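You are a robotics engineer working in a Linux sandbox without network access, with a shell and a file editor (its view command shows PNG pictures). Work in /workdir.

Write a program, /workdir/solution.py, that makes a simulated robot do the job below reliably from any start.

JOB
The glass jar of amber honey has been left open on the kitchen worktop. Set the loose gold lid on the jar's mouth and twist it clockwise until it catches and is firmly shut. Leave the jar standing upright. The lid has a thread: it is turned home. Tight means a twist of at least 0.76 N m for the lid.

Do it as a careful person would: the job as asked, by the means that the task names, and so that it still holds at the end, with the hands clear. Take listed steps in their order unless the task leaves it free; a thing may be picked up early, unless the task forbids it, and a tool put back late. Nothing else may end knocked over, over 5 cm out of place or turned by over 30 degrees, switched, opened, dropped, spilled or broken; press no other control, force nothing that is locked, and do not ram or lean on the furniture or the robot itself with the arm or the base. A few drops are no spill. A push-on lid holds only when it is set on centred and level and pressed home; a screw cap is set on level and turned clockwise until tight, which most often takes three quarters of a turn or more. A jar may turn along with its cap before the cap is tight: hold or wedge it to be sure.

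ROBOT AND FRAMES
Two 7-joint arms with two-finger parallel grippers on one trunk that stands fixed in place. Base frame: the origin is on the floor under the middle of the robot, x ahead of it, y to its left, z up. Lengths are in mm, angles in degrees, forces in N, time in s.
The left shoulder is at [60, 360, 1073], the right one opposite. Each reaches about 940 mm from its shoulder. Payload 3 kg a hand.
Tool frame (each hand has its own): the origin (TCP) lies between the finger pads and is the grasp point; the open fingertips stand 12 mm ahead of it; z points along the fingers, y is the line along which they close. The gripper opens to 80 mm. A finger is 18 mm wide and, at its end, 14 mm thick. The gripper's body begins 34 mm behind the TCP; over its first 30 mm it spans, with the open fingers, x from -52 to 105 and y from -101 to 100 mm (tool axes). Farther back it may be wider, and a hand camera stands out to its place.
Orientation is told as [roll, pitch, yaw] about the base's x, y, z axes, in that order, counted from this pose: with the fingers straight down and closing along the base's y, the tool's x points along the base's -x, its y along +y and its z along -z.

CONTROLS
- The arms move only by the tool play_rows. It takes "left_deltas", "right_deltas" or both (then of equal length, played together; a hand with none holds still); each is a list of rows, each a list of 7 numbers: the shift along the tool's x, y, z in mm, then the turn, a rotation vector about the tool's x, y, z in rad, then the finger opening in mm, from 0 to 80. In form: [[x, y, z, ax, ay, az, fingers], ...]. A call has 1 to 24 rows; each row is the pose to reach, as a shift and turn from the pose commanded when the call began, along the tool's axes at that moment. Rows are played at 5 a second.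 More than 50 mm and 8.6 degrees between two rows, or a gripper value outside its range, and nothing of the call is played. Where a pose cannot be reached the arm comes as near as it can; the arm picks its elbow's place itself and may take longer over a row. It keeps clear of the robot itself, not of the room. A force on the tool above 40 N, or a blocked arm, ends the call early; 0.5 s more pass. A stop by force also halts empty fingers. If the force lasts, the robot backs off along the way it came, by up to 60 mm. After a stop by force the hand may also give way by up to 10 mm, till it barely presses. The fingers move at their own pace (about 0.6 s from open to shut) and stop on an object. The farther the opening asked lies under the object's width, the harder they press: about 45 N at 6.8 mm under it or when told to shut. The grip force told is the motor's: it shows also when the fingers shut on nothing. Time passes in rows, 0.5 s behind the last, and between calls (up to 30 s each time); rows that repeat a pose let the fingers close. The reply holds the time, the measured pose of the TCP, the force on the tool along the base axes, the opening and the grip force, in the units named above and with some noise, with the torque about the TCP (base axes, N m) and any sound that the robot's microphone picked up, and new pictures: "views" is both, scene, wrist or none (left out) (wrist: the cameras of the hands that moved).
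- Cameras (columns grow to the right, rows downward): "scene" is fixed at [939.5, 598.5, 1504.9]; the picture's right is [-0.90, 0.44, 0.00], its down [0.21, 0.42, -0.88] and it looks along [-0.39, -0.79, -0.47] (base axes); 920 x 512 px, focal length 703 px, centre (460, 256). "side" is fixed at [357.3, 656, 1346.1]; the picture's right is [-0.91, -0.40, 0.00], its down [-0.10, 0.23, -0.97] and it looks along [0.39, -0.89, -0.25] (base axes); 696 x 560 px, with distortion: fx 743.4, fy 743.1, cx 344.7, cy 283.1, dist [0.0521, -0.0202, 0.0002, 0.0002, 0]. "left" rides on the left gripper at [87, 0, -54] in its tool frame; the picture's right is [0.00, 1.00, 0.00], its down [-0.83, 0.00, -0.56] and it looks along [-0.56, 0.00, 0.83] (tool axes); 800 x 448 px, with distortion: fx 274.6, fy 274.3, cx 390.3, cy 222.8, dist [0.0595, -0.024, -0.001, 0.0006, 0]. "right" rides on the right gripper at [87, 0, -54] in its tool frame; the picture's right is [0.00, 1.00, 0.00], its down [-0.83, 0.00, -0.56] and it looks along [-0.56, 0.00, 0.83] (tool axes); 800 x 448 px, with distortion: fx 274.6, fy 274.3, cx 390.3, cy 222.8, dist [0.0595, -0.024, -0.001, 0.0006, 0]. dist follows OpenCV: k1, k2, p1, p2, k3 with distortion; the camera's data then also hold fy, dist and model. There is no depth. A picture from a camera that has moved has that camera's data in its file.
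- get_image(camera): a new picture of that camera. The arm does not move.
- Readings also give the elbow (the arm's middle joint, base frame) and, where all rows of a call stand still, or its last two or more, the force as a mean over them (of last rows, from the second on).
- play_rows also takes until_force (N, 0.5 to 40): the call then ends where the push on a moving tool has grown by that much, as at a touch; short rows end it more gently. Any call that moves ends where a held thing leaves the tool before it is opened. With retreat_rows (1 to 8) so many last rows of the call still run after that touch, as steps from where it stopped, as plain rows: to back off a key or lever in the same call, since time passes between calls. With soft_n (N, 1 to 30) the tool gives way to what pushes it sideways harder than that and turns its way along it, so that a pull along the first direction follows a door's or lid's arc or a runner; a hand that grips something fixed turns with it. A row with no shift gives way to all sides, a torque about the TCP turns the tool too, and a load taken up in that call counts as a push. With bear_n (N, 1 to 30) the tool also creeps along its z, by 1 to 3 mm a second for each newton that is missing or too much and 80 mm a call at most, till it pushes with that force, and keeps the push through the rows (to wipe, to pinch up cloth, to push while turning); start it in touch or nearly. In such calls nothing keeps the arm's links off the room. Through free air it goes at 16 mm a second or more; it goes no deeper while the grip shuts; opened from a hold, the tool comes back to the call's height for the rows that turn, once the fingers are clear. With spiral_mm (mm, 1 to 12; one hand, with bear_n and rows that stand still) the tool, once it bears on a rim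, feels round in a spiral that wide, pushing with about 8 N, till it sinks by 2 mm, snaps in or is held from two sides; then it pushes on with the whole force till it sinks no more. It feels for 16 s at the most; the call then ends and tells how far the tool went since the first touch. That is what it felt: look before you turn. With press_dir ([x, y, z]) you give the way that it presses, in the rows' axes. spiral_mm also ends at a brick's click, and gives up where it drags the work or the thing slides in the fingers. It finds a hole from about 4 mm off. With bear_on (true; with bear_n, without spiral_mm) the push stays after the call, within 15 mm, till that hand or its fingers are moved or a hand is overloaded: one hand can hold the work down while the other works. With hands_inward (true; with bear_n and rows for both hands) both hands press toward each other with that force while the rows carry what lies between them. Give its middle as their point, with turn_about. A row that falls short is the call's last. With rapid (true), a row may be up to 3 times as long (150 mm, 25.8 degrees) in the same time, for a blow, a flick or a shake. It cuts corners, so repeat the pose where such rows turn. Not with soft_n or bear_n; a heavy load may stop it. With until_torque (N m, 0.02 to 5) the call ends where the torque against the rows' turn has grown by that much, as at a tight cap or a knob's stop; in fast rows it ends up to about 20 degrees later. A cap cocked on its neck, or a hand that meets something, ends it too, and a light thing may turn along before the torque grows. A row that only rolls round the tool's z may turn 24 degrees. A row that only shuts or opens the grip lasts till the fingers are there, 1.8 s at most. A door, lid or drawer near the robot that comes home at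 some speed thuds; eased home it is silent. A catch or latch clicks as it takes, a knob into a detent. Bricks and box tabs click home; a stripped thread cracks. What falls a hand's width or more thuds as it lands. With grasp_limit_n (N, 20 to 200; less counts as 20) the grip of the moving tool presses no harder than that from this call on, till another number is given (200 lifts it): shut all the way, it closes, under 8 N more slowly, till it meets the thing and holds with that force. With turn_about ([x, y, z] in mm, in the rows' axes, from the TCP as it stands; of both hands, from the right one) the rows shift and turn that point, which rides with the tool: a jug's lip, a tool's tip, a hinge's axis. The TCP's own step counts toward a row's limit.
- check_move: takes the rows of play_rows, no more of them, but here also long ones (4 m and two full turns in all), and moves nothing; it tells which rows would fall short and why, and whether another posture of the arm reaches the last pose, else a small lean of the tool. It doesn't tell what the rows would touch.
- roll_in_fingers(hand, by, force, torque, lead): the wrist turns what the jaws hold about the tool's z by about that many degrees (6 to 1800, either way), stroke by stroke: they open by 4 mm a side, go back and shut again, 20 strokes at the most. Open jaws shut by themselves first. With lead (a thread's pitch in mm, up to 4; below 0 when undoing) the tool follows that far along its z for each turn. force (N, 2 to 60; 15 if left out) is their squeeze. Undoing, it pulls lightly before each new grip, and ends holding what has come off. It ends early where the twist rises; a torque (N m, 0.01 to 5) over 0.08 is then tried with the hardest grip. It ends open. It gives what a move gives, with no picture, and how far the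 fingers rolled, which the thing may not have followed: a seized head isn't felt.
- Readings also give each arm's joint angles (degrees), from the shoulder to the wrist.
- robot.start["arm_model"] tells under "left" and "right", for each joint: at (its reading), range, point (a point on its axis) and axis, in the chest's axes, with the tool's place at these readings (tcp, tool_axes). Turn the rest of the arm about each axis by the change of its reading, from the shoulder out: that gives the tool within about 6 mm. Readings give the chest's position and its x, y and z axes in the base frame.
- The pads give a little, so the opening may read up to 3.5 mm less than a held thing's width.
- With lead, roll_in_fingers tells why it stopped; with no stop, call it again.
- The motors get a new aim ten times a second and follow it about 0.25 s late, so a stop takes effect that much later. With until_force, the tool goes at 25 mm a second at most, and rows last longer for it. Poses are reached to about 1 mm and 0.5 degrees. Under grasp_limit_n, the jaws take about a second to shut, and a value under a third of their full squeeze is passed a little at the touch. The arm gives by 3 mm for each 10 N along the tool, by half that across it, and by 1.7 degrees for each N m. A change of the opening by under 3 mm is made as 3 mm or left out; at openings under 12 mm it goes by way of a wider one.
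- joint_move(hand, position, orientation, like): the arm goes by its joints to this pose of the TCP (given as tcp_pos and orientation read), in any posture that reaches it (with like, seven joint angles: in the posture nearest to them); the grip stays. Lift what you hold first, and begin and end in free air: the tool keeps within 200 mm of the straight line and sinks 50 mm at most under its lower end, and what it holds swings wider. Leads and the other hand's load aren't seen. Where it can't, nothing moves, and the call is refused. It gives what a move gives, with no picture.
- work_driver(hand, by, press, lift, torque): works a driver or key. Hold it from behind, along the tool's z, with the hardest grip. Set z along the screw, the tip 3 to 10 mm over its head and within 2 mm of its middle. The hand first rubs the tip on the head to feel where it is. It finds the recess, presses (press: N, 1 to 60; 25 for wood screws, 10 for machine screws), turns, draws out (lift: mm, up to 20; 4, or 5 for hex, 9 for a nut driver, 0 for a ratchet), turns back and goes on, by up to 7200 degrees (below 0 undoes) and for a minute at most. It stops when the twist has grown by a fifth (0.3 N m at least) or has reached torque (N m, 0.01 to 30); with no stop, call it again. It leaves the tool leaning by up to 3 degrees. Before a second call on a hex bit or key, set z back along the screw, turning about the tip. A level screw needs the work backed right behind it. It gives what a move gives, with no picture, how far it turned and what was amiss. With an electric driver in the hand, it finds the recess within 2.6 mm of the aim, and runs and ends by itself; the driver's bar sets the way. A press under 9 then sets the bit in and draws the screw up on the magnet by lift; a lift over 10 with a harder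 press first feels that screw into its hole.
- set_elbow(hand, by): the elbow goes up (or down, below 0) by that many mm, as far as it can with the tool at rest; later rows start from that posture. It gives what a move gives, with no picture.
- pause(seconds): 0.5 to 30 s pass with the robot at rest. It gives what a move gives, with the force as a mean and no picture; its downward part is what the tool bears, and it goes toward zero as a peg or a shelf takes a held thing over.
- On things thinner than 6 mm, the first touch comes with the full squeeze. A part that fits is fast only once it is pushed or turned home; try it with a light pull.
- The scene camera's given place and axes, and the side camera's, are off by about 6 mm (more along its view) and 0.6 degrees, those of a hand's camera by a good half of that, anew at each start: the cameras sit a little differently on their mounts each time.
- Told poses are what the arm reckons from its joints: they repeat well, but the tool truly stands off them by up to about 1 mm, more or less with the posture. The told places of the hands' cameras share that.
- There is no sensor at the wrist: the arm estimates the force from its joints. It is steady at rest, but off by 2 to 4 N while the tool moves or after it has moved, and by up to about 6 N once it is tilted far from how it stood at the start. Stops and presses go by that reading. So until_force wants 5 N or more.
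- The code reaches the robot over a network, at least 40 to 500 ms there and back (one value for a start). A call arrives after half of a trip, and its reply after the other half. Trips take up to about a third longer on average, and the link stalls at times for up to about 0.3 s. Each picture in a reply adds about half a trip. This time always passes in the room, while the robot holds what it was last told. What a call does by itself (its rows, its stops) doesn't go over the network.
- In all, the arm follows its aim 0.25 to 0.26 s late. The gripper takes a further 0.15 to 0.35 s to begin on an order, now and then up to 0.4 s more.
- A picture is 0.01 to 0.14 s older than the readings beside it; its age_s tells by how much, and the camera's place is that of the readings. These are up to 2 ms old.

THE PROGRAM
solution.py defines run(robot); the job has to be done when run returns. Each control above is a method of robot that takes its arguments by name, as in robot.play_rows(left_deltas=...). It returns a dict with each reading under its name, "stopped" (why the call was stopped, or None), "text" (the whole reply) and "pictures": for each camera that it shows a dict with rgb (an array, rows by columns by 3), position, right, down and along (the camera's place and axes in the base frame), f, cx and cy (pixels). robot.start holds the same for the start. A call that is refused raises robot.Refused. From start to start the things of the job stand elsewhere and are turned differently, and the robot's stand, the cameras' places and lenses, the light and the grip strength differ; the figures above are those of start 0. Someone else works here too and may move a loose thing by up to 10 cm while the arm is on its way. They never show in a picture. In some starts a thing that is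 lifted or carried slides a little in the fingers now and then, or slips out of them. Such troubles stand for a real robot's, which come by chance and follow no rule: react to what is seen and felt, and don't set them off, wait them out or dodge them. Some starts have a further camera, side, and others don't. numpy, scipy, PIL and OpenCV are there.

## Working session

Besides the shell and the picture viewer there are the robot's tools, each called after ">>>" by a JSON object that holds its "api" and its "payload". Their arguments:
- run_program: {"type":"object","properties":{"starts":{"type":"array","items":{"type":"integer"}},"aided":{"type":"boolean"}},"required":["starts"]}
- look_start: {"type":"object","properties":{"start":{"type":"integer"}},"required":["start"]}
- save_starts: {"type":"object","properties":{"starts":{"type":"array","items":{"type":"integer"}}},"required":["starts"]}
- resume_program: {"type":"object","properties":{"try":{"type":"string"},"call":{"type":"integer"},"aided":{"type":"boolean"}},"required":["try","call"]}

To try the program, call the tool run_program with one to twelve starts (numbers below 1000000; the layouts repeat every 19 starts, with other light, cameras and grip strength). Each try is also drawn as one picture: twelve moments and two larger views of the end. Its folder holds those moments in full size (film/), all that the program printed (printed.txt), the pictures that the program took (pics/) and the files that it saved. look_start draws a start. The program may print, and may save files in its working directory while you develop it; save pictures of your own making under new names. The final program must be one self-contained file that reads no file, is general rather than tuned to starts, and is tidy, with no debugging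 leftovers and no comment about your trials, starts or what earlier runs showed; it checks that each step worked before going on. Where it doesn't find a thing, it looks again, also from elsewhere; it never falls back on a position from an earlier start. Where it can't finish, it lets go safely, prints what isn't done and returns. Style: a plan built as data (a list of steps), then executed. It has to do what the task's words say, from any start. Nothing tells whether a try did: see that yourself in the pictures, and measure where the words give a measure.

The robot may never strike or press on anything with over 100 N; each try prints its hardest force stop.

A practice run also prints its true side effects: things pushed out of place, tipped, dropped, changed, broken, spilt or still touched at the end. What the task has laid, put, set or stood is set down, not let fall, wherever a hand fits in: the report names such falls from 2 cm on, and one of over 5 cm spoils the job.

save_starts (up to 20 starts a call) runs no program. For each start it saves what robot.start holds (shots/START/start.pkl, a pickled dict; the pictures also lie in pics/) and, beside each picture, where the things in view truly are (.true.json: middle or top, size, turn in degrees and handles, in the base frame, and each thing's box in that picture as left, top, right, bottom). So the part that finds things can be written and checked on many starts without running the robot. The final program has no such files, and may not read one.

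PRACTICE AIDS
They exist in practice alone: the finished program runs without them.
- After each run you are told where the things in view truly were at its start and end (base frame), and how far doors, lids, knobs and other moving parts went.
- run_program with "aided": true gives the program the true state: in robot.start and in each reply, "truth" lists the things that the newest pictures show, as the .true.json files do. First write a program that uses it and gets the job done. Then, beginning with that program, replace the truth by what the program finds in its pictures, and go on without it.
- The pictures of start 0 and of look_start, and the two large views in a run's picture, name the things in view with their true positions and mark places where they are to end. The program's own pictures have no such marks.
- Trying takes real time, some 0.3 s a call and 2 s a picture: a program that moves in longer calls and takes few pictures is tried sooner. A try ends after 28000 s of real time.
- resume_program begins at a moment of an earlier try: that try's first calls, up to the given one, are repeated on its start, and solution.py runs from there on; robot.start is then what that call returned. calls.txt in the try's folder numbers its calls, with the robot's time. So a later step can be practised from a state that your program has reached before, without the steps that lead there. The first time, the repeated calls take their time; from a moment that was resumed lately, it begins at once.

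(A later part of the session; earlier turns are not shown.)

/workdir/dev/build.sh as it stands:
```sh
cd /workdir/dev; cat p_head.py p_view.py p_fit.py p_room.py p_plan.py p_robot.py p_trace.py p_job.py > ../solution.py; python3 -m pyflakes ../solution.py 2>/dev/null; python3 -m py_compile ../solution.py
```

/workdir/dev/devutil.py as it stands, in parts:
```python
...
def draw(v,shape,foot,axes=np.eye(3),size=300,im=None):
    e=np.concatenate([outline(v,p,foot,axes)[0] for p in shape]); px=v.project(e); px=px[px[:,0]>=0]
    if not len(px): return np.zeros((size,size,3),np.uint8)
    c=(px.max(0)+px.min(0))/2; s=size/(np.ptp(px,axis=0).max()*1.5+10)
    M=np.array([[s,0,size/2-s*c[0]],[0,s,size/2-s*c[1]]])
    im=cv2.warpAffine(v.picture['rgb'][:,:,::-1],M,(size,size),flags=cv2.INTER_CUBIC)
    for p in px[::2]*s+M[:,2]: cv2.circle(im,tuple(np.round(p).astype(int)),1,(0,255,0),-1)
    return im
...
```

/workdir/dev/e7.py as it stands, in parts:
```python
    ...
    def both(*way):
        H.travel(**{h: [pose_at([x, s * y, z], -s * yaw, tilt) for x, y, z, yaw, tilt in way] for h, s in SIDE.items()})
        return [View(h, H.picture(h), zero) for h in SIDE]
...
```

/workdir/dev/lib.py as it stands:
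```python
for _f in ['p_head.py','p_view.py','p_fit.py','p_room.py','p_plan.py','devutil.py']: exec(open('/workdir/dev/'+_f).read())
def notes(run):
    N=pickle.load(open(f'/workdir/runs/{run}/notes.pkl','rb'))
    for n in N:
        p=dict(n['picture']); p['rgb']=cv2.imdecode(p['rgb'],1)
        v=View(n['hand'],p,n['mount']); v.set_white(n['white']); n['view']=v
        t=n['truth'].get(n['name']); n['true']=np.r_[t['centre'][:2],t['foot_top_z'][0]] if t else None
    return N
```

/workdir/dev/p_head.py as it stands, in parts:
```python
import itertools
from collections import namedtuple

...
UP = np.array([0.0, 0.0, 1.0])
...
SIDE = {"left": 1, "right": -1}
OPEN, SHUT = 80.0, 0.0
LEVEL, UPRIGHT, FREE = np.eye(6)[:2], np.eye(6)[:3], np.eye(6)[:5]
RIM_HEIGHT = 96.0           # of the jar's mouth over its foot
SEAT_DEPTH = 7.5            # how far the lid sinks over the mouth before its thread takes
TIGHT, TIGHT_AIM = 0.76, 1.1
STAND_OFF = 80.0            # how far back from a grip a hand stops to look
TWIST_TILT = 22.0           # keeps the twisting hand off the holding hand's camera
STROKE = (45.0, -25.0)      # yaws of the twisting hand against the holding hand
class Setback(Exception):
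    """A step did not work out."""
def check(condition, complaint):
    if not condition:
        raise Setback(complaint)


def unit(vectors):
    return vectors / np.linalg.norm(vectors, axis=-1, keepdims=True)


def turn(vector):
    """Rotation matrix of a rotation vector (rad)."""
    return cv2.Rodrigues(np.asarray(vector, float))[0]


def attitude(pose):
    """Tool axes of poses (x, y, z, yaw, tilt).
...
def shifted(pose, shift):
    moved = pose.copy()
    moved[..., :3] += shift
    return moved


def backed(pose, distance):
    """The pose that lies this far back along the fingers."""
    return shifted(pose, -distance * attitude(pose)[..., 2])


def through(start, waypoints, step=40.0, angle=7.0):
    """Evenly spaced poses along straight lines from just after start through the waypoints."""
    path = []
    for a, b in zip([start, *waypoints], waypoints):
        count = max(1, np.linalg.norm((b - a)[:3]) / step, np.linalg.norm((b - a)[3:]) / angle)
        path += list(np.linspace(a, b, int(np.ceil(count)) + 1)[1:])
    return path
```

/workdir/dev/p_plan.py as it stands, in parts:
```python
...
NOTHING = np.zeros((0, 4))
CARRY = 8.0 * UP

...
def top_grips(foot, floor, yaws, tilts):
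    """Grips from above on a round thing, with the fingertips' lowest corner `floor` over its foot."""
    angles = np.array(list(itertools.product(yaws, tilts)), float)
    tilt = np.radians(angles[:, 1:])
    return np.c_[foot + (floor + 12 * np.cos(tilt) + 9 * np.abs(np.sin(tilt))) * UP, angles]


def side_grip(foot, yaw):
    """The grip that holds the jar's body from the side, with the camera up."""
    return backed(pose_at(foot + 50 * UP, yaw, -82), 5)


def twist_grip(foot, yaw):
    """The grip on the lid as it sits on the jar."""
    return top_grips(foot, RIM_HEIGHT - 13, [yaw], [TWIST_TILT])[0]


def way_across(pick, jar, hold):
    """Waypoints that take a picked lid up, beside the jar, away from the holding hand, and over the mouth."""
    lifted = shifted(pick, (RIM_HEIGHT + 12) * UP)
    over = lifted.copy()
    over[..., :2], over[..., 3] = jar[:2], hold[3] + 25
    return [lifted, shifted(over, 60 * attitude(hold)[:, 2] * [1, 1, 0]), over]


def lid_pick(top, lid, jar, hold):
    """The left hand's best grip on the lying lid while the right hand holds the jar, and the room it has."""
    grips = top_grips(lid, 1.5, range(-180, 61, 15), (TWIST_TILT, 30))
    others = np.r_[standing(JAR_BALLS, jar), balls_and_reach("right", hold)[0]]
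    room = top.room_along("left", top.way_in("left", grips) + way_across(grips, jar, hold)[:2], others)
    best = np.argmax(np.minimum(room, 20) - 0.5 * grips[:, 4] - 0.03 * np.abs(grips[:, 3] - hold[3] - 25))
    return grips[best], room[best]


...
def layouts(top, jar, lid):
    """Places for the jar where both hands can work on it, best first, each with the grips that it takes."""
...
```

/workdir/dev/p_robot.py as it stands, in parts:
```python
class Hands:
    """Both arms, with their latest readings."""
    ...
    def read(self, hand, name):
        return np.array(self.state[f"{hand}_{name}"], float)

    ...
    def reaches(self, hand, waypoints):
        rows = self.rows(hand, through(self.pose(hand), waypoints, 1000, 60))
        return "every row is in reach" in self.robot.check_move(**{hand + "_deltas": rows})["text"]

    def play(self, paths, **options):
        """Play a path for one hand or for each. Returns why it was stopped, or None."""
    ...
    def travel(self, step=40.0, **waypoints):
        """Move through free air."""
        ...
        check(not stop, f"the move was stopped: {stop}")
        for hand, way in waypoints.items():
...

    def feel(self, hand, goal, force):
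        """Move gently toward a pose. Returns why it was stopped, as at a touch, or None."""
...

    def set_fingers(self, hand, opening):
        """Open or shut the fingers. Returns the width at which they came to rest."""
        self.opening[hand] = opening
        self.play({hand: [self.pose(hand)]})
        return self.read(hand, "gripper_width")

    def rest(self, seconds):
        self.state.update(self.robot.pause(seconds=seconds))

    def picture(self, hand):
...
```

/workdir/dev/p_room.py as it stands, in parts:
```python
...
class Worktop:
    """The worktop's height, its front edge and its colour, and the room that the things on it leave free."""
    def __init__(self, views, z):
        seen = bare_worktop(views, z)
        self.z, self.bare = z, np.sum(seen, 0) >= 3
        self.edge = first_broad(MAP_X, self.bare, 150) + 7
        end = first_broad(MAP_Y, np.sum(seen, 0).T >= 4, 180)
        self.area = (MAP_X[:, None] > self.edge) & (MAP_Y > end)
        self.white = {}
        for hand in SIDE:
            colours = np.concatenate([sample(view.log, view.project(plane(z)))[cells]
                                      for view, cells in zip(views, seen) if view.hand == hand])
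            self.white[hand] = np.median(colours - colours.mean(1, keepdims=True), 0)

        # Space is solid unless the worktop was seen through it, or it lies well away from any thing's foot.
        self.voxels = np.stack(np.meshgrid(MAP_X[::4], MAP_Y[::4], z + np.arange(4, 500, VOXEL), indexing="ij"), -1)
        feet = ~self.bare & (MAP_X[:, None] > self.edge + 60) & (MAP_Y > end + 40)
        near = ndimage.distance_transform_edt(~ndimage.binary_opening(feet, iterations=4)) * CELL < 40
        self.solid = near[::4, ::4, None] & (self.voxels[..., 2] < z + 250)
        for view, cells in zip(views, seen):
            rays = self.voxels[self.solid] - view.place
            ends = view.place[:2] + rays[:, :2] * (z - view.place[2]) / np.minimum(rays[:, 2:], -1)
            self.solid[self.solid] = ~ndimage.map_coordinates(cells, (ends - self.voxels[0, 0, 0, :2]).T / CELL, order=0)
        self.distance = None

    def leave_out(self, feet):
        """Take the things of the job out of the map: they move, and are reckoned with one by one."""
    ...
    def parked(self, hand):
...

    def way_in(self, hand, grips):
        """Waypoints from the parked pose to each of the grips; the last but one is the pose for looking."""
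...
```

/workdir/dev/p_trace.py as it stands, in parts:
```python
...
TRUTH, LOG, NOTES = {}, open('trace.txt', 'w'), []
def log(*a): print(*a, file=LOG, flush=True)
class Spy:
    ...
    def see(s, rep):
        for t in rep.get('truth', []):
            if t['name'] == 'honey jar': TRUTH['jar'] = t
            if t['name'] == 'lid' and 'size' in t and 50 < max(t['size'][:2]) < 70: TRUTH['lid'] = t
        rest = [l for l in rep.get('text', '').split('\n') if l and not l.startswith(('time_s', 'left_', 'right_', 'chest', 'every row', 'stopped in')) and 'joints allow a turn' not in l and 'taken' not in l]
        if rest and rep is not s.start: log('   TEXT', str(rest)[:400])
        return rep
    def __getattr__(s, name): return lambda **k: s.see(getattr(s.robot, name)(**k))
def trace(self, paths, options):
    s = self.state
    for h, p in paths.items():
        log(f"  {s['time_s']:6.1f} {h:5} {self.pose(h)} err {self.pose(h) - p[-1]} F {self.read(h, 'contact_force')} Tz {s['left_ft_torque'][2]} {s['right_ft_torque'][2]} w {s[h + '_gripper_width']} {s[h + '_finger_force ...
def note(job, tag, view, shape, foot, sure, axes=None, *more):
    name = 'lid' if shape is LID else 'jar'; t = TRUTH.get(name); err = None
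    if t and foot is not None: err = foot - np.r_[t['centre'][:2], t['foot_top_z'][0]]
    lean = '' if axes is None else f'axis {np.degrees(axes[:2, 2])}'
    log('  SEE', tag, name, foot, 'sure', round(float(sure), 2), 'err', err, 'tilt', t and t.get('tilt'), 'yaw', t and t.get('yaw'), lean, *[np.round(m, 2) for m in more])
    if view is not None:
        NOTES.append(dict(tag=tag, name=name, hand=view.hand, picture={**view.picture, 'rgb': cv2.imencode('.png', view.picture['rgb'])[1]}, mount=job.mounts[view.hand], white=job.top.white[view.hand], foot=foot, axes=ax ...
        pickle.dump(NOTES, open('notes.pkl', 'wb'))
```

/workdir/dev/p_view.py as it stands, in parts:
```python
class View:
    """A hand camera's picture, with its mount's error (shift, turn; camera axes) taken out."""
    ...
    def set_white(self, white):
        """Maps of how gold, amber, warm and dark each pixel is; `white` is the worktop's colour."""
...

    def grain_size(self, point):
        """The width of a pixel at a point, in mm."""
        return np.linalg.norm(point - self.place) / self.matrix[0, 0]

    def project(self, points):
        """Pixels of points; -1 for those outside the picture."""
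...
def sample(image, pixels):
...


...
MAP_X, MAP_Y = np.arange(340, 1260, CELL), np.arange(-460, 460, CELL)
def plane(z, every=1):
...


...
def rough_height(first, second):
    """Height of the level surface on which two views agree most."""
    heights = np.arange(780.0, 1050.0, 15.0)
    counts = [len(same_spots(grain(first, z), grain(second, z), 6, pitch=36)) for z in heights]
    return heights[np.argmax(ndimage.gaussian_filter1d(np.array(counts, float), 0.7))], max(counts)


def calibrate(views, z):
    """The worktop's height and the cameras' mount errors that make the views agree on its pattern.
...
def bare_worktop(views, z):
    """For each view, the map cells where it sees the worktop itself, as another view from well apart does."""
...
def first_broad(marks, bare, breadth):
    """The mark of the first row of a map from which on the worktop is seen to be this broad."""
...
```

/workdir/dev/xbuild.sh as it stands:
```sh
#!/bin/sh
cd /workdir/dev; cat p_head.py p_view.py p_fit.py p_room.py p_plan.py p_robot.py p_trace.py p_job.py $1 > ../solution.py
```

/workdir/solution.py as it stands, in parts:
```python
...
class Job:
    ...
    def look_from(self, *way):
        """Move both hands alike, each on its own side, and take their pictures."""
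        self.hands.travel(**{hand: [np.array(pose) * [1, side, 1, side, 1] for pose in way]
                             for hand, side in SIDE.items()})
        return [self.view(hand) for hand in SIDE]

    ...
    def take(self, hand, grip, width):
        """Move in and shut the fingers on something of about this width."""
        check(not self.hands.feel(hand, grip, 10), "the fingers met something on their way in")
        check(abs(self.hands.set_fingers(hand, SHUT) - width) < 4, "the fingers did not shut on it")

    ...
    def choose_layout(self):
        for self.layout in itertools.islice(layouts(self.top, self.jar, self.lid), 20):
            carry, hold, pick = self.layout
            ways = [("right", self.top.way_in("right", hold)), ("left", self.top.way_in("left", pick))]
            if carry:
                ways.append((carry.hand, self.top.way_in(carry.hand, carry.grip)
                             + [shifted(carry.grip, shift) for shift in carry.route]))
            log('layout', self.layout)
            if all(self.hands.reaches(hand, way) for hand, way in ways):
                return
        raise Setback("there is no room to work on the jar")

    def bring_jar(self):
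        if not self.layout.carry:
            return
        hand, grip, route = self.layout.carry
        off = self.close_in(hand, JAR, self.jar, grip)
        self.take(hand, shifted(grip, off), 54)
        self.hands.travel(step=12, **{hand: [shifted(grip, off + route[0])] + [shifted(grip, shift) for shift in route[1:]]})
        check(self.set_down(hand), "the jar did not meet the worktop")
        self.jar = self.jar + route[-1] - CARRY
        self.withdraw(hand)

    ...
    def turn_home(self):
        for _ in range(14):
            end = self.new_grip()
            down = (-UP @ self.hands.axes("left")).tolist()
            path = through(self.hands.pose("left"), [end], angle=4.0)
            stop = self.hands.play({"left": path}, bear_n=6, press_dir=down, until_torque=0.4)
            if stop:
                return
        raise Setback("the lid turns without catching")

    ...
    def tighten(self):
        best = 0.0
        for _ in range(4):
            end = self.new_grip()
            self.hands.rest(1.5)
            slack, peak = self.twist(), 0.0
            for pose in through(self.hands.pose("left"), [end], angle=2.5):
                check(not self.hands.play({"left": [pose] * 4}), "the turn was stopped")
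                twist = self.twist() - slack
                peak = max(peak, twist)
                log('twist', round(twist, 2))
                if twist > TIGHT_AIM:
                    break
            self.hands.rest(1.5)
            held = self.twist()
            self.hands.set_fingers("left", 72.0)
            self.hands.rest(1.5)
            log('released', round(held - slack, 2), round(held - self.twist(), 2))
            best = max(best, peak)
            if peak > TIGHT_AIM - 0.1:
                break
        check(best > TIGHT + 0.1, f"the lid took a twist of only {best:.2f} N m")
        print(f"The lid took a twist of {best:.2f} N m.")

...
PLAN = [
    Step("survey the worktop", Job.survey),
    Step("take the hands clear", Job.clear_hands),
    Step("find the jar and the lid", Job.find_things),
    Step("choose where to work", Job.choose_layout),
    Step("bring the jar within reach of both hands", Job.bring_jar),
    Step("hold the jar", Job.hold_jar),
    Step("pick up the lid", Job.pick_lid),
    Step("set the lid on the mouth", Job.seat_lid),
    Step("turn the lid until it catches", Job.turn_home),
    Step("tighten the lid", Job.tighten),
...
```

```bash
cd /workdir/runs; for s in 6 9 10; do sed -n '/== tighten/,/== let go/p' 012_start$s/trace.txt | grep -v "^twist" | cut -c1-150; done
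```

```text
== tighten the lid
   133.4 left  [ 680.   -99.9 1006.2  -90.6   22.1] err [-0.1 -0.1 -0.1  0.5 -0. ] F [ 0.8  1.1 -0.2] Tz -0.03 0.03 w 71.5 0.0 
   135.5 left  [ 681.5  -99.  1006.8  -49.8   21.9] err [ 0.2  0.6  0.3  0.2 -0.1] F [-0.2  0.   0.5] Tz -0.12 0.01 w 71.5 0.0 
   137.2 left  [ 681.3 -100.2 1006.8  -50.1   22. ] err [-0.2 -1.2  0.  -0.2  0.1] F [-2.5 -0.3  0.1] Tz -0.1 -0.1 w 57.8 42.8 
   140.9 left  [ 681.3 -100.1 1006.8  -51.7   21.9] err [-0.1  0.1  0.   1.  -0.1] F [-2.3 -1.6  0.9] Tz 0.34 -0.45 w 57.8 42.2 
   142.4 left  [ 681.5  -99.9 1006.7  -54.9   22.1] err [ 0.1  0.3 -0.1  0.3  0.1] F [-4.4  0.2  0.4] Tz 0.55 -0.66 w 57.8 43.0 
   143.9 left  [ 681.4  -99.7 1006.6  -57.6   22.2] err [ 0.   0.4 -0.2  0.   0.2] F [-1.4 -1.3  0.9] Tz 0.51 -0.74 w 57.8 42.7 
   145.4 left  [ 681.6 -100.2 1006.7  -59.7   22.1] err [ 0.2 -0.1 -0.1  0.4  0.1] F [-2.2 -0.3  0.8] Tz 0.64 -0.82 w 57.8 42.4 
   146.9 left  [ 681.4 -100.6 1006.7  -62.6   21.9] err [ 0.  -0.5 -0.   0.1 -0.1] F [-2.2 -0.3  0.8] Tz 0.91 -1.04 w 57.8 42.6 
   150.5 left  [ 681.6  -99.9 1006.8  -64.3   21.8] err [ 0.2  0.6  0.  -1.5 -0. ] F [-0.1  1.2  0.4] Tz -0.08 -0.18 w 71.8 0.1 
released 1.16 0.82
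== see that the lid is home
   156.7 left  [ 573.7  249.4 1180.   -24.9   20.1] err [-1.3 -0.6 -0.1  0.1  0.1] F [-0.1  0.3  0.9] Tz -0.12 -0.14 w 71.8 0.0 
  SEE home lid [681.7 -99.3 993.9] sure 0.8 err [ 1.7  0.7 -2.1] tilt 0 yaw -164.0 axis [-0.  -1.1] [ 0.3  0.3 84.9]
== let go
== tighten the lid
   124.3 left  [ 697.7  -71.5 1006.3  -91.    21.9] err [ 0.   0.  -0.1  0.5  0. ] F [-0.3  0.7 -0.2] Tz 0.11 -0.33 w 71.8 0.1 
   126.4 left  [ 697.9  -71.9 1006.3  -49.9   22.3] err [ 0.1  0.  -0.1  0.1  0.3] F [-0.7  0.2  0.7] Tz 0.07 -0.32 w 71.8 0.0 
   128.2 left  [ 698.1  -71.7 1006.2  -49.9   22.2] err [ 0.2  0.2 -0.1 -0.  -0.1] F [-0.9  0.1  0.4] Tz 0.02 -0.31 w 58.1 38.8 
   131.9 left  [ 698.5  -71.9 1006.2  -51.4   21.9] err [ 0.4 -0.2 -0.   1.2 -0.3] F [1.  2.3 0.1] Tz 0.3 -0.74 w 58.1 38.2 
   133.3 left  [ 698.   -71.4 1006.3  -54.9   22.3] err [-0.1  0.3  0.1  0.2  0.1] F [-0.3  3.7  0.1] Tz 0.43 -0.92 w 57.8 37.5 
   134.9 left  [ 698.3  -71.9 1006.4  -57.4   22. ] err [ 0.2 -0.2  0.2  0.2 -0.2] F [-1.   5.  -0.9] Tz 0.69 -1.14 w 57.8 37.4 
   136.4 left  [ 698.   -71.7 1006.3  -59.7   22.3] err [-0.1  0.   0.1  0.3  0.1] F [-1.1  2.9  1. ] Tz 0.76 -1.12 w 57.8 38.1 
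   137.9 left  [ 698.1  -71.8 1006.2  -62.6   22.2] err [ 0.1 -0.1 -0.  -0.1  0. ] F [-0.8  1.7  0.3] Tz 0.77 -1.28 w 57.8 37.6 
   139.4 left  [ 697.9  -71.6 1006.   -64.7   22.3] err [-0.1  0.2 -0.2  0.3  0.1] F [ 1.3  2.6 -1.4] Tz 1.0 -1.38 w 57.8 38.1 
   142.9 left  [ 698.2  -71.6 1006.1  -66.4   22.4] err [ 0.1  0.1  0.1 -1.5 -0. ] F [-0.3  0.4  0.2] Tz -0.18 -0.32 w 71.8 0.0 
released 0.94 0.95
== see that the lid is home
   148.8 left  [ 625.8  249.1 1182.1  -25.2   20. ] err [ 0.8 -0.9  1.2 -0.2  0. ] F [-0.7  0.  -0.1] Tz -0.1 -0.32 w 71.8 0.1 
  SEE home lid [698.  -72.1 993.5] sure 0.78 err [-0.  -0.1 -2.5] tilt 0 yaw -165.0 axis [-0.1 -0.8] [ 0.2 -0.2 84.6]
== let go
== tighten the lid
   126.8 left  [ 676.1 -102.4 1007.6  -91.6   21.9] err [0.  0.  0.  0.5 0. ] F [-1.5  1.1  0.5] Tz 0.1 0.26 w 72.3 0.2 
   128.9 left  [ 676.9 -102.  1007.9  -50.1   22.5] err [ 0.1 -0.2  0.4 -0.1  0.5] F [-1.   1.   0.4] Tz 0.08 0.23 w 72.3 0.0 
   130.7 left  [ 677.3 -101.9 1007.5  -50.2   22.1] err [ 0.4  0.1 -0.4 -0.1 -0.4] F [-1.4  0.5  0.9] Tz 0.18 0.2 w 58.8 35.7 
   134.4 left  [ 677.5 -101.4 1007.4  -51.4   22.3] err [ 0.2  0.5 -0.1  1.3  0.1] F [ 1.3 -1.   0.9] Tz 0.61 -0.41 w 58.8 35.9 
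   135.9 left  [ 677.4 -101.9 1007.6  -54.9   22.3] err [ 0.1 -0.   0.1  0.3  0.1] F [ 1.1  0.5 -0.2] Tz 0.87 -0.67 w 58.8 35.7 
   137.3 left  [ 677.  -101.6 1007.7  -57.6   22.2] err [-0.2  0.3  0.2  0.1  0. ] F [0.  2.2 0.9] Tz 0.9 -0.65 w 58.5 35.7 
   138.8 left  [ 677.1 -102.1 1007.6  -60.7   22.1] err [-0.1 -0.2  0.1 -0.5 -0.1] F [-0.7  3.7  0.1] Tz 0.71 -0.49 w 58.5 34.7 
   140.3 left  [ 677.7 -102.9 1007.5  -62.9   22. ] err [ 0.5 -1.  -0.  -0.3 -0.2] F [-0.6  0.7 -0.1] Tz 0.63 -0.32 w 58.0 34.2 
   141.8 left  [ 677.3 -102.1 1007.5  -65.1   22. ] err [ 0.1 -0.2 -0.   0.1 -0.2] F [-1.6 -0.7 -0.1] Tz 0.69 -0.47 w 58.0 33.3 
   143.2 left  [ 676.9 -101.2 1007.3  -67.3   22.4] err [-0.3  0.7 -0.2  0.3  0.3] F [0.4 0.2 0.4] Tz 0.83 -0.78 w 57.7 32.4 
   144.7 left  [ 677.  -101.4 1007.3  -69.8   22.2] err [-0.2  0.5 -0.2  0.4  0.1] F [-1.2  3.4  0.8] Tz 0.95 -0.85 w 57.7 32.9 
   146.2 left  [ 677.1 -101.6 1007.3  -72.4   22.2] err [-0.   0.3 -0.2  0.2  0.1] F [-2.3  3.2  1. ] Tz 1.07 -0.99 w 57.7 32.9 
   147.7 left  [ 677.3 -101.8 1007.3  -75.1   22.2] err [ 0.2  0.1 -0.2  0.1  0.1] F [-1.7  4.5  1.2] Tz 1.12 -1.1 w 57.7 32.3 
   151.2 left  [ 676.6 -103.1 1007.5  -76.8   22.1] err [-0.5 -1.2  0.1 -1.4 -0.1] F [-0.5  0.4  0.8] Tz 0.1 0.07 w 71.8 0.0 
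released 1.04 0.96
== see that the lid is home
   157.9 left  [ 576.1  250.  1180.1  -24.9   19.7] err [ 1.1  0.   0.7  0.1 -0.3] F [-0.4 -1.6  1.3] Tz 0.06 -0.07 w 71.8 0.0 
  SEE home lid [ 677.1 -101.   994.6] sure 0.81 err [ 1.1 -2.  -1.4] tilt 0 yaw 133.0 axis [ 0.1 -0.5] [ 0.3  0.8 84.6]
== let go
```

```bash
cd /workdir/dev; grep -E " (86.3|88.1|127.0|128.4) s" ../runs/011_start0/calls.txt
cat > x_tight.py <<'E'

def run(robot):
    r = Spy(robot); h = Hands(r); h.opening['right'] = SHUT
    r.get_image(camera='right')
    jar = np.array([697.6, -100.5, 909.6]); yaw = -85
    def tw(): return (h.read("left", "ft_torque")[2] - h.read("right", "ft_torque")[2]) / 2
    def ang():
        r.get_image(camera='right'); return (45 - 9 - (TRUTH['lid']['yaw'] - TRUTH['jar']['yaw'])) % 360
    for k in range(3):
        start, end = (twist_grip(jar, yaw + a) for a in STROKE)
        h.set_fingers('left', 72.); h.travel(left=[start]); h.rest(1.5); zero = tw(); h.set_fingers('left', SHUT); h.rest(1.5)
        out = [f'shut {tw() - zero:.2f}@{ang():.0f}']
        for pose in through(h.pose('left'), [end], angle=2.5):
            h.play({'left': [pose] * 4}); out.append(f"{tw() - zero:.2f}@{ang():.0f}")
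        h.set_fingers('left', 72.); h.rest(1.5)
        print(' '.join(out), f'open {tw() - zero:.2f}@{ang():.0f}', TRUTH['jar']['yaw'])
E
./xbuild.sh x_tight.py
```

```text
45 86.3 s play_rows
47 88.1 s play_rows
62 127.0 s play_rows
63 128.4 s play_rows
```

>>> {"api": "resume_program", "payload": {"try": "011_start0", "call": 62, "aided": true}}

```text
start 0: the program ran to its end; ended at 327 s after 196 calls; force stops 1, the hardest at 44 N; side effects: honey is still touched; picture: runs/017_start0/film.png
truly, at the start (base frame, mm): honey jar middle [755.0, -74.0, 958.0], turned 10.0 degrees; lid middle [888.0, 230.0, 1111.0], turned -100.0 degrees; shelf stable milk carton middle [888.0, 230.0, 1011.0], turned -100.0 degrees; lid middle [822.0, 40.0, 917.0], turned 90.0 degrees
truly, at the end (base frame, mm): honey jar middle [701.0, -86.0, 960.0], turned -14.0 degrees; lid middle [702.0, -82.0, 1004.0], turned 111.0 degrees; kettle switch middle [981.0, 13.0, 948.0], turned to 0.0 degrees (shut 0.0, open 14.0); shelf stable milk carton middle [888.0, 230.0, 1011.0], turned -100.0 degrees; lid middle [888.0, 230.0, 1111.0], turned -100.0 degrees; kettle middle [1078.0, 37.0, 1024.0], turned -90.0 degrees; tumbler middle [1042.0, -330.0, 956.0], turned 90.0 degrees; kettle base middle [1078.0, 68.0, 921.0], turned -90.0 degrees; kettle lid middle [1078.0, 65.0, 1125.0], turned to -0.0 degrees (shut 0.0, open 82.0)
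truly, parts that move: kettle lid turns from 0 (shut) to 82 (open) degrees: -0 at the start, -0 to -0 on the way, -0 at the end; kettle switch turns from 0 (shut) to 14 (open) degrees: 0 at the start, 0 to 0 on the way, 0 at the end
shut -0.01@251 0.61@252 0.71@254 0.78@255 0.56@255 0.46@255 0.36@255 0.73@256 0.86@258 1.00@260 1.11@261 1.20@264 1.40@265 1.41@267 1.41@270 1.41@272 1.34@272 1.09@271 1.05@271 0.89@271 0.80@271 0.65@271 0.52@271 0.62@271 0.95@271 1.05@271 1.15@271 1.28@271 1.23@272 open -0.06@271 6.0
shut 0.01@271 0.53@271 0.68@271 0.68@271 0.84@271 1.27@271 1.33@271 1.34@271 1.50@271 0.98@271 1.06@271 1.09@271 0.55@271 0.59@271 0.62@271 0.97@271 1.18@272 1.32@271 0.94@271 1.02@271 0.54@271 0.65@271 0.88@271 1.37@271 1.33@272 1.36@271 1.33@271 0.85@271 1.01@271 open 0.07@270 -12.0
shut -0.03@271 0.57@271 1.16@272 1.31@271 1.26@271 1.14@272 1.04@271 0.64@271 0.77@271 0.64@271 0.74@271 0.89@271 1.13@272 1.07@272 1.17@271 0.88@271 1.00@271 1.11@271 0.86@271 0.81@271 1.02@271 1.30@271 0.48@271 0.62@271 0.77@271 1.05@271 0.67@271 0.19@271 0.15@271 open 0.13@271 -14.0
```

```bash
cd /workdir/dev; cat > p_fit.py <<'E'


# A part is the hull of some circles (radius, height over the thing's foot) and the tint in which it stands out.
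# Its outline counts where it faces down by less than `dip`.
Part = namedtuple("Part", "rings tint dip", defaults=[1.0])
# A shape is seen where at least the share `enough` of its parts' outlines lies on clear edges.
Shape = namedtuple("Shape", "name parts enough")

HONEY = [(34.5, 55.0), (33.0, 59.0)]
RIM = Shape("jar's mouth", [Part([(27.0, 94.5), (26.4, 95.6), (25.4, RIM_HEIGHT)], "dark", 0.15)], 0.4)
JAR = Shape("jar", [Part(HONEY, "warm"), Part([(31.0, 0.0), (34.5, 6.0), *HONEY], "warm"), *RIM.parts], 0.38)
LID = Shape("lid", [Part([(29.7, 0.0), (29.7, 12.0), (28.0, 14.0)], "gold")], 0.55)

Sighting = namedtuple("Sighting", "foot axis share")


def outline(view, part, foot, axes=np.eye(3), count=120):
    """Points on a part's silhouette, and the directions that lead out of it across the line of sight."""
    angle = np.linspace(0, 2 * np.pi, 72, endpoint=False)
    points = foot + np.concatenate([np.c_[r * np.cos(angle), r * np.sin(angle), np.full(72, h)]
                                    for r, h in part.rings]) @ axes.T
    sight = unit(points.mean(0) - view.place)
    across = np.linalg.svd(sight[None])[2][1:]
    flat = (points - view.place) @ across.T / ((points - view.place) @ sight)[:, None]
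    corners = cv2.convexHull((1e3 * flat).astype(np.float32), returnPoints=False).ravel()
    corners = np.r_[corners, corners[0]]
    run = np.r_[0, np.cumsum(np.linalg.norm(np.diff(flat[corners], axis=0), axis=1))]
    marks = np.linspace(0, run[-1], count, endpoint=False)
    edge = np.stack([np.interp(marks, run, points[corners, k]) for k in range(3)], 1)
    out = unit(np.cross(np.roll(edge, -1, 0) - np.roll(edge, 1, 0), edge - view.place))
    out *= np.sign(np.sum(out * (edge - edge.mean(0))))
    counts = out[:, 2] > -part.dip
    return edge[None, counts], out[counts]


def contrast(view, part, edge, out, gap):
    """How much more of the part's tint lies just inside these edge points than just outside."""
    inner, outer = view.project(edge - gap * out), view.project(edge + gap * out)
    tint = view.tint[part.tint]
    return np.clip(sample(tint, inner) - sample(tint, outer), -0.3, 0.3) * (inner[..., 0] >= 0) * (outer[..., 0] >= 0)


def share_seen(views, shape, foot, axes):
    """The share of a shape's outline that lies on clear edges, in the better half of the views."""
    shares = [np.mean([np.mean(contrast(view, part, *outline(view, part, foot, axes),
                                        2 * max(1, view.pixel_size(foot))) > 0.15) for part in shape.parts])
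              for view in views]
    return np.mean(sorted(shares)[len(views) // 2:])


def fit(views, shape, foot, moves, span):
    """Fit a shape's outline within `span` of a place. `moves` lists the shifts and turns that it may make."""
    axes = np.eye(3)
    pairs = list(itertools.product(views, shape.parts))
    for stride, count in ((span / 6, 6), (span / 24, 4)):
        steps = range(-count, count + 1)
        shifts = stride * np.array(list(itertools.product(steps, steps, [0])))
        total = 0
        for view, part in pairs:
            edge, out = outline(view, part, foot)
            total += contrast(view, part, edge + shifts[:, None], out, max(stride, 2 * view.pixel_size(foot))).sum(1)
        foot = foot + shifts[np.argmax(total)]
    for reach in (3.0, 2.0, 1.2, 0.8, 0.8):
        slopes, offsets, weights = [], [], []
        for view, part in pairs:
            edge, out = outline(view, part, foot, axes)
            pixel = view.pixel_size(foot)
            along = np.linspace(-1, 1, 41) * max(reach, 3 * pixel)
            profile = contrast(view, part, edge + along[:, None, None] * out, out, 1.5 * pixel)
            profile = ndimage.gaussian_filter(profile, (3.0, 0.6), mode=("nearest", "wrap"))
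            best = profile.argmax(0)
            offsets.append(along[best])
            weights.append(np.clip(profile.max(0) / 0.08 - 0.4, 0, 1) * (best > 0) * (best < 40)
                           / (1 + (2 * along[best] / along[-1]) ** 2) ** 2)
            slopes.append(np.c_[out, np.cross(edge[0] - foot, out)] @ moves.T)
        slope, offset, weight = map(np.concatenate, (slopes, offsets, weights))
        step = np.linalg.solve(slope.T @ (slope * weight[:, None]) + 0.05 * np.eye(len(moves)),
                               slope.T @ (offset * weight)) @ moves
        foot, axes = foot + step[:3], turn(step[3:]) @ axes
    return Sighting(foot, axes[:, 2], share_seen(views, shape, foot, axes))


def search(views, shape, tint, z, region):
    """The foot of a thing of this shape and tint that stands on the map cells `region`."""
    height = shape.parts[0].rings[-1][1] - 3
    cells = plane(z + height, 2)
    votes = sum(sample(view.tint[tint], view.project(cells)) for view in views) / len(views)
    votes = cv2.GaussianBlur(votes, (0, 0), 4) * region[::2, ::2]
    peaks = np.argwhere((votes == ndimage.maximum_filter(votes, 11)) & (votes > 0.04))
    sightings = [fit(views, shape, cells[i, j] - height * UP, LEVEL, 36)
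                 for i, j in sorted(peaks, key=lambda peak: -votes[tuple(peak)])[:5]]
    note(None, 'find', None, shape, max(sightings, key=lambda sighting: sighting.share, default=None))  #dbg
    check(any(sighting.share > shape.enough for sighting in sightings), f"the {shape.name} is not to be seen")
    return max(sightings, key=lambda sighting: sighting.share).foot
E
sed -i 's/grain_size/pixel_size/' p_view.py
python3 - <<'E'
s=open('p_plan.py').read()
s=s.replace("CARRY = 8.0 * UP","CARRY = 18.0 * UP           # low, but the jar cannot drag while its neck is still between the fingers")
s=s.replace("top_grips(lid, 1.5,","top_grips(lid, 3.0,")
open('p_plan.py','w').write(s)
s=open('p_head.py').read()
s=s.replace("TIGHT, TIGHT_AIM = 0.76, 1.1\n","TIGHT = 0.76                # N m\nTWIST_SURE, TWIST_AIM = TIGHT + 0.22, TIGHT + 0.4   # the arms read a twist only roughly\nNECK_GRIP, BODY_GRIP, LID_GRIP = 53.0, 68.5, 58.5   # widths that the fingers read\n")
s=s.replace("OPEN, SHUT = 80.0, 0.0","OPEN, AJAR, SHUT = 80.0, 72.0, 0.0")
open('p_head.py','w').write(s)
s=open('p_robot.py').read()
s=s.replace("            trace(self, paths, options)\n","            trace(self, paths, options)  #dbg\n")
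s=s.replace('''    def rest(self, seconds):
        self.state.update(self.robot.pause(seconds=seconds))
''','''    def holds(self, hand):
        return self.opening[hand] == SHUT and self.read(hand, "gripper_width") > 20

    def twist(self, rest=0.0):
        """The twist about the vertical between the two hands, but for an offset of the readings."""
        if rest:
            self.state.update(self.robot.pause(seconds=rest))
        return (self.read("left", "ft_torque")[2] - self.read("right", "ft_torque")[2]) / 2
''')
open('p_robot.py','w').write(s)
s=open('p_trace.py').read()
a=s.index('def note(')
s=s[:a]+'''def note(job, tag, view, shape, seen, *more):
    name = 'lid' if shape is LID else 'jar'; t = TRUTH.get(name); err = None
    if seen is None: return log('  SEE', tag, name, 'nothing')
    if t: err = seen.foot - np.r_[t['centre'][:2], t['foot_top_z'][0]]
    rel = seen.foot - job.jar if job and job.jar is not None else ''
    log('  SEE', tag, shape.name[:5], seen.foot, 'sure', round(float(seen.share), 2), 'err', err, 'tilt', t and t.get('tilt'), 'yaw', t and t.get('yaw'), 'axis', np.degrees(seen.axis[:2]), 'rel', rel, *[np.round(m, 2) for m in more])
    if view is not None:
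        NOTES.append(dict(tag=tag, name=name, shape=shape.name, hand=view.hand, picture={**view.picture, 'rgb': cv2.imencode('.png', view.picture['rgb'])[1]}, mount=job.mounts[view.hand], white=job.top.white[view.hand], foot=seen.foot, axis=seen.axis, sure=seen.share, truth=dict(TRUTH), jar=job.jar, z=job.top.z, left=job.hands.pose('left')))
        pickle.dump(NOTES, open('notes.pkl', 'wb'))
'''
s=s.replace("and 'taken' not in l]","and 'taken' not in l and 'so far' not in l]")
open('p_trace.py','w').write(s)
s=open('devutil.py').read()
s=s.replace("outline(v,p,foot,axes)[0] for p in shape]","outline(v,p,foot,axes)[0][0] for p in shape.parts]")
open('devutil.py','w').write(s)
s=open('lib.py').read()
s=s.replace("def notes(run):","def note(*a): pass\ndef notes(run):")
open('lib.py','w').write(s)
E
cat > p_job.py <<'E'


class Job:
    """What is known of the scene, and the steps of the job. The right hand holds the jar, the left the lid."""

    def __init__(self, robot):
        self.hands = Hands(robot)
        self.mounts = {hand: np.zeros(6) for hand in SIDE}
        self.views, self.looked_from = [], {}
        self.top = self.layout = None
        self.jar = self.lid = None      # their feet
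        self.surveys, self.best_twist = 0, 0.0

    # Looking

    def view(self, hand):
        return View(hand, self.hands.picture(hand), self.mounts[hand])

    def look_from(self, *way):
        """Move both hands alike, each on its own side, and take their pictures."""
        self.hands.travel(**{hand: [np.array(pose) * [1, side, 1, side, 1] for pose in way]
                             for hand, side in SIDE.items()})
        return [self.view(hand) for hand in SIDE]

    def see(self, hand, shape, foot, moves, span):
        """Measure, in a new picture, a thing that should be within `span` of a place."""
        view = self.view(hand)
        view.set_white(self.top.white[hand])
        seen = fit([view], shape, foot, moves, span)
        note(self, 'see', view, shape, seen)  #dbg
        check(seen.share > shape.enough and np.linalg.norm(seen.foot - foot) < span,
              f"the {shape.name} is not where it should be")
        return seen

    def lid_on_jar(self):
        """Measure the lid on the jar. Returns how far it has sunk over the mouth, and by what angle it leans."""
        seen = self.see("right", LID, self.jar + (RIM_HEIGHT - SEAT_DEPTH) * UP, FREE, 15)
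        self.lid = seen.foot
        return self.jar[2] + RIM_HEIGHT - self.lid[2], np.degrees(np.arccos(seen.axis[2]))

    # Handling

    def close_in(self, hand, shape, foot, grip):
        """Bring a hand before a thing and look at it from there. Returns how far off the thing stands."""
        way = self.top.way_in(hand, grip)[:-1]
        self.looked_from[hand] = way[-1]
        self.hands.travel(**{hand: way})
        return self.see(hand, shape, foot, LEVEL, 15).foot - foot

    def move_in(self, hand, pose):
        check(not self.hands.feel(hand, pose, 10), "the fingers met something on their way in")

    def grip(self, hand, width):
        check(abs(self.hands.set_fingers(hand, SHUT) - width) < 3.5, "the fingers did not shut on it")

    def carry_lid(self, waypoints, step):
        before = self.hands.pose("left")
        self.hands.travel(step, left=waypoints)
        self.lid = self.lid + (self.hands.pose("left") - before)[:3]

    def centre_lid(self):
        """Bring the held lid level just over the mouth, as the holding hand's camera sees both."""
        goal = self.jar + (RIM_HEIGHT + 3) * UP
        for gain in (1.0, 0.8, 0.6, 0.5, 0.5):
            self.lid, axis, _ = self.see("right", LID, self.lid, FREE, 12)
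            pose, miss = self.hands.pose("left"), goal - self.lid
            lean = np.degrees(np.arcsin(np.cross(UP, axis) @ attitude(pose)[:, 1]))
            right_by = np.clip(pose[4] + lean, TWIST_TILT - 7, TWIST_TILT + 15) - pose[4]
            if np.linalg.norm(miss[:2]) < 0.5 and abs(miss[2]) < 1.5 and abs(right_by) < 2:
                return
            self.carry_lid([pose + [*gain * miss, 0, right_by * (abs(right_by) > 2)]], 4)

    def lower(self, hand):
        """Lower what a hand holds until it stands. Returns whether a touch was felt."""
        pose = self.hands.pose(hand)
        return self.hands.feel(hand, shifted(pose, (self.top.z + 18 - pose[2]) * UP), 7)

    def withdraw(self, hand):
        """Take an open hand out the way it went in, up and back to its parked pose."""
        pose = self.hands.pose(hand)
        way = self.top.way_in(hand, pose)[:1]
        if pose[2] < self.top.z + 190:
            ahead = (pose - self.looked_from[hand])[:3] @ attitude(pose)[:, 2] if pose[4] < -60 else STAND_OFF
            way = self.top.way_in(hand, backed(pose, np.clip(ahead, 0, STAND_OFF) - STAND_OFF))[2::-1]
        self.hands.travel(**{hand: way + [self.top.parked(hand)]})

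    def stroke(self):
        """Turn the opened left hand back over the lid. Returns the pose in which its next stroke ends."""
        start, end = (twist_grip(self.jar, self.layout.hold[3] + angle) for angle in STROKE)
        self.hands.travel(left=[start])
        return end

    # Steps

    def clear_hands(self):
        for hand in [hand for hand in SIDE if hand in self.looked_from]:
            if self.hands.holds(hand) and self.hands.pose(hand)[4] > -60:
                self.lower(hand)
            self.hands.set_fingers(hand, OPEN)
            self.withdraw(hand)
            del self.looked_from[hand]

    def survey(self):
        """Pictures from the front, from the sides and from above; each new survey looks from other places."""
        aside = 35 * (self.surveys % 3)
        self.surveys += 1
        first = [self.view(hand) for hand in SIDE]
        pair = self.look_from((500, 170, 1250, 0, 10))
        z, _ = calibrate(pair, rough_height(*pair))
        edge = first_broad(MAP_X, bare_worktop(pair, z)[0], 150)
        sides = (min(edge + 130, 730), 200 + aside, z + 305, -85, 0)
        above = (min(edge + 250, 810) - aside, 150, z + 300, -195, -35)
        self.views = (first + pair + self.look_from(sides) + self.look_from(above)
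                      + self.look_from(sides, (edge, 250, z + 270, -25, 20)))
        z, self.mounts = calibrate(self.views, z)
        self.top = Worktop(self.views, z)
        log('survey', z, self.top.edge, self.mounts)  #dbg

    def find_things(self):
        for view in self.views:
            view.set_white(self.top.white[view.hand])
        self.jar = search(self.views, JAR, "amber", self.top.z, self.top.area)
        self.lid = search(self.views, LID, "gold", self.top.z, self.top.area)
        self.top.leave_out([self.jar, self.lid])

    def choose_layout(self):
        for layout in itertools.islice(layouts(self.top, self.jar, self.lid), 20):
            carry, hold, pick = layout
            ways = [("right", self.top.way_in("right", hold)), ("left", self.top.way_in("left", pick))]
            if carry:
                route = [shifted(carry.grip, shift) for shift in carry.route]
                ways.append((carry.hand, self.top.way_in(carry.hand, carry.grip) + route))
            log('layout', layout)  #dbg
            if all(self.hands.reaches(hand, way) for hand, way in ways):
                self.layout = layout
                return
        raise Setback("there is no room to work on the jar")

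    def bring_jar(self):
        if not self.layout.carry:
            return
        hand, grip, route = self.layout.carry
        off = self.close_in(hand, JAR, self.jar, grip)
        self.move_in(hand, shifted(grip, off))
        self.grip(hand, NECK_GRIP)
        self.hands.travel(12, **{hand: [shifted(grip, shift) for shift in (off + route[0], *route[1:])]})
        check(self.lower(hand), "the jar did not meet the worktop")
        self.jar = self.jar + route[-1] - CARRY
        self.hands.set_fingers(hand, OPEN)
        self.withdraw(hand)
        del self.looked_from[hand]

    def hold_jar(self):
        yaw = self.layout.hold[3]
        self.jar = self.jar + self.close_in("right", JAR, self.jar, self.layout.hold)
        self.move_in("right", backed(side_grip(self.jar, yaw), 15))
        self.jar = self.see("right", RIM, self.jar, UPRIGHT, 9).foot
        self.move_in("right", side_grip(self.jar, yaw))
        self.grip("right", BODY_GRIP)
        self.jar = self.see("right", RIM, self.jar, UPRIGHT, 9).foot

    def pick_lid(self):
        pick = self.layout.pick
        off = self.close_in("left", LID, self.lid, pick)
        self.lid = self.lid + off
        self.move_in("left", shifted(pick, off))
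        self.grip("left", LID_GRIP)
        self.carry_lid(way_across(self.hands.pose("left"), self.jar, self.layout.hold), 25)

    def set_lid(self):
        """Lower the lid over the mouth. Where it stays on the rim, lift it and try again, feeling round."""
        if not self.hands.holds("left"):
            self.lid_on_jar()
            self.hands.travel(10, left=[top_grips(self.lid, 3.0, [self.layout.hold[3] + 25], [TWIST_TILT])[0]])
            self.grip("left", LID_GRIP)
        for feel_round in (False, False, True, True):
            if self.lid[2] < self.jar[2] + RIM_HEIGHT + 2:
                self.carry_lid([shifted(self.hands.pose("left"), (self.jar[2] + RIM_HEIGHT + 5 - self.lid[2]) * UP)], 4)
            self.centre_lid()
            self.hands.feel("left", shifted(self.hands.pose("left"), -(SEAT_DEPTH + 8) * UP), 6)
            sunk, _ = self.lid_on_jar()
            if feel_round and sunk < 3:
                self.hands.press("left", [self.hands.pose("left")] * 2, 8, spiral_mm=5)
                sunk, _ = self.lid_on_jar()
            if sunk > 3:
                return

    def check_seat(self):
        check(self.hands.holds("right"), "the jar is not held")
        if self.hands.holds("left"):
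            self.lower("left")
        self.hands.set_fingers("left", AJAR)
        sunk, lean = self.lid_on_jar()
        check(sunk > SEAT_DEPTH - 2 and lean < 4, "the lid does not sit level over the mouth")

    def turn_home(self):
        for _ in range(10):
            end = self.stroke()
            self.grip("left", LID_GRIP)
            caught = self.hands.press("left", through(self.hands.pose("left"), [end], angle=4.0), 6, until_torque=0.4)
            self.hands.set_fingers("left", AJAR)
            if caught:
                return
        raise Setback("the lid turns without catching")

    def tighten(self):
        """Turn in small steps, reading the twist at rest against that of the open hand before and after."""
        for _ in range(3):
            end = self.stroke()
            slack, peak = self.hands.twist(rest=1.5), 0.0
            self.grip("left", LID_GRIP)
            for pose in through(self.hands.pose("left"), [end], angle=2.5):
                check(not self.hands.play({"left": [pose] * 4}), "the turn was stopped")
                twist = self.hands.twist() - slack
                peak = max(peak, twist)
                log('twist', round(twist, 2))  #dbg
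                slipping = peak > TWIST_SURE and twist < peak - 0.15
                if twist > TWIST_AIM or slipping:
                    break
            self.hands.set_fingers("left", AJAR)
            self.best_twist = max(self.best_twist, peak + (slack - self.hands.twist(rest=1.5)) / 2)
            log('released', round(peak, 2), round(self.best_twist, 2))  #dbg
            if self.best_twist > TWIST_SURE:
                break
        check(self.best_twist > TIGHT + 0.1, f"the lid took a twist of only {self.best_twist:.2f} N m")
        sunk, lean = self.lid_on_jar()
        check(sunk > SEAT_DEPTH + 1.5 and lean < 4, "the lid has jammed before it is home")

    def check_jar(self):
        views = [self.view(hand) for hand in SIDE]
        for view in views:
            view.set_white(self.top.white[view.hand])
        seen = fit(views, LID, self.lid, UPRIGHT, 15)
        note(self, 'done', views[0], LID, seen)  #dbg
        check(seen.share > LID.enough and abs(seen.foot[2] - self.lid[2]) < 12, "it is not seen where it was left")


# After a setback the work goes on with the step `fallback`.
Step = namedtuple("Step", "name action fallback")
START, SET, SEAT, LET_GO = ("take the hands clear", "set the lid on the mouth", "see that the lid sits level",
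                            "let go of the jar")
PLAN = [
    Step(START, Job.clear_hands, START),
    Step("survey the worktop", Job.survey, START),
    Step("find the jar and the lid", Job.find_things, START),
    Step("choose where to work", Job.choose_layout, START),
    Step("bring the jar within reach of both hands", Job.bring_jar, START),
    Step("hold the jar", Job.hold_jar, START),
    Step("bring the lid over the jar", Job.pick_lid, START),
    Step(SET, Job.set_lid, START),
    Step(SEAT, Job.check_seat, SET),
    Step("turn the lid until it catches", Job.turn_home, SEAT),
    Step("tighten the lid", Job.tighten, SEAT),
    Step(LET_GO, Job.clear_hands, LET_GO),
    Step("see that the shut jar stands", Job.check_jar, None),
]
TRIES = 4


def run(robot):
    robot = Spy(robot)  #dbg
    job, names = Job(robot), [step.name for step in PLAN]
    setbacks, at = Counter(), 0
    while at < len(PLAN):
        step = PLAN[at]
        log('== ' + step.name)  #dbg
        try:
            step.action(job)
            at += 1
        except (Setback, robot.Refused) as trouble:
            print(f"Could not {step.name}: {trouble}.")
            log(f"Could not {step.name}: {trouble}")  #dbg
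            setbacks[step.name] += 1
            if not step.fallback or setbacks[step.name] == TRIES:
                with contextlib.suppress(Setback, robot.Refused):
                    job.clear_hands()
                print("Not done: " + "; ".join(names[at:]) + ".")
                return
            at = names.index(step.fallback)
    print(f"The jar stands upright, and its lid is shut with a twist of {job.best_twist:.2f} N m.")
E
python3 - <<'E'
s=open('p_head.py').read()
s=s.replace("import itertools\nfrom collections import namedtuple","import contextlib\nimport itertools\nfrom collections import Counter, namedtuple")
open('p_head.py','w').write(s)
s=open('p_view.py').read()
s=s.replace("0.7))], max(counts)","0.7))]")
open('p_view.py','w').write(s)
s=open('p_room.py').read()
s=s.replace('''        self.z, self.bare = z, np.sum(seen, 0) >= 3
        self.edge = first_broad(MAP_X, self.bare, 150) + 7
''','''        bare = np.sum(seen, 0) >= 3
        self.z, self.edge = z, first_broad(MAP_X, bare, 150) + 7
''')
s=s.replace("self.area = (MAP_X[:, None] > self.edge) & (MAP_Y > end)","self.area = (MAP_X[:, None] > self.edge) & (MAP_Y > end) & ndimage.binary_dilation(bare, iterations=25)")
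s=s.replace("feet = ~self.bare &","feet = ~bare &")
open('p_room.py','w').write(s)
s=open('p_robot.py').read()
s=s.replace('''    def set_fingers(''','''    def press(self, hand, path, force, **options):
        """Play a path while pressing down. Returns why it was stopped, or None."""
        return self.play({hand: path}, bear_n=force, press_dir=(-UP @ self.axes(hand)).tolist(), **options)

    def set_fingers(''')
open('p_robot.py','w').write(s)
E
rm -f cache/top*; sh build.sh; python3 -c "import ast;ast.parse(open('../solution.py').read())"
cat > t16.py <<'E'
exec(open('lib.py').read())
R={}
for d in sorted(glob.glob('/workdir/runs/01[12]_start*')):
    for n in notes(os.path.basename(d)):
        S,mv,sp={'close':(JAR if n['name']=='jar' else LID,LEVEL,15),'rim':(RIM,UPRIGHT,9),'hover':(LID,FREE,12),'seat':(LID,FREE,15),'home':(LID,FREE,15)}[n['tag']]
        g=n['true'].copy()
        if n['tag']=='close': g[2]=n['z']
        if n['tag'] in('seat','home'): g=n['jar']+88.5*UP
        s=fit([n['view']],S,g+[3,-3,0],mv,sp)
        far=[fit([n['view']],S,g+np.r_[d_*np.cos(a),d_*np.sin(a),0],mv,sp) for a in (0,1.57,3.14,4.7) for d_ in (25,45)]
        bad=max([f.share for f in far if np.linalg.norm(f.foot-s.foot)>4],default=0)
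        R.setdefault((n['tag'],n['name']),[]).append((s.share,bad,np.linalg.norm(s.foot-n['true']),np.linalg.norm(s.foot-n['foot'])))
for k,v in R.items(): v=np.array(v); print(k,len(v),'share min/med',v[:,0].min().round(2),np.median(v[:,0]).round(2),'false max',np.sort(v[:,1])[-3:],'err max',v[:,2].max().round(1),'change',np.sort(v[:,3])[-3:])
E
python3 t16.py
```

```text
('close', 'jar') 28 share min/med 0.49 0.64 false max [0.46 0.47 0.52] err max 2.7 change [23.02 23.19 23.77]
('rim', 'jar') 22 share min/med 0.36 0.53 false max [0.47 0.48 0.49] err max 2.5 change [0.07 0.08 0.16]
('close', 'lid') 11 share min/med 0.83 1.0 false max [0.58 0.6  0.62] err max 2.9 change [0.13 0.15 0.86]
('hover', 'lid') 32 share min/med 0.85 0.97 false max [0.62 0.65 0.66] err max 3.2 change [0.53 0.64 1.13]
('seat', 'lid') 11 share min/med 0.85 0.9 false max [0.75 0.75 0.77] err max 3.4 change [0.64 0.67 3.29]
('home', 'lid') 11 share min/med 0.77 0.9 false max [0.57 0.58 0.6 ] err max 3.0 change [0.84 0.93 1.41]
```

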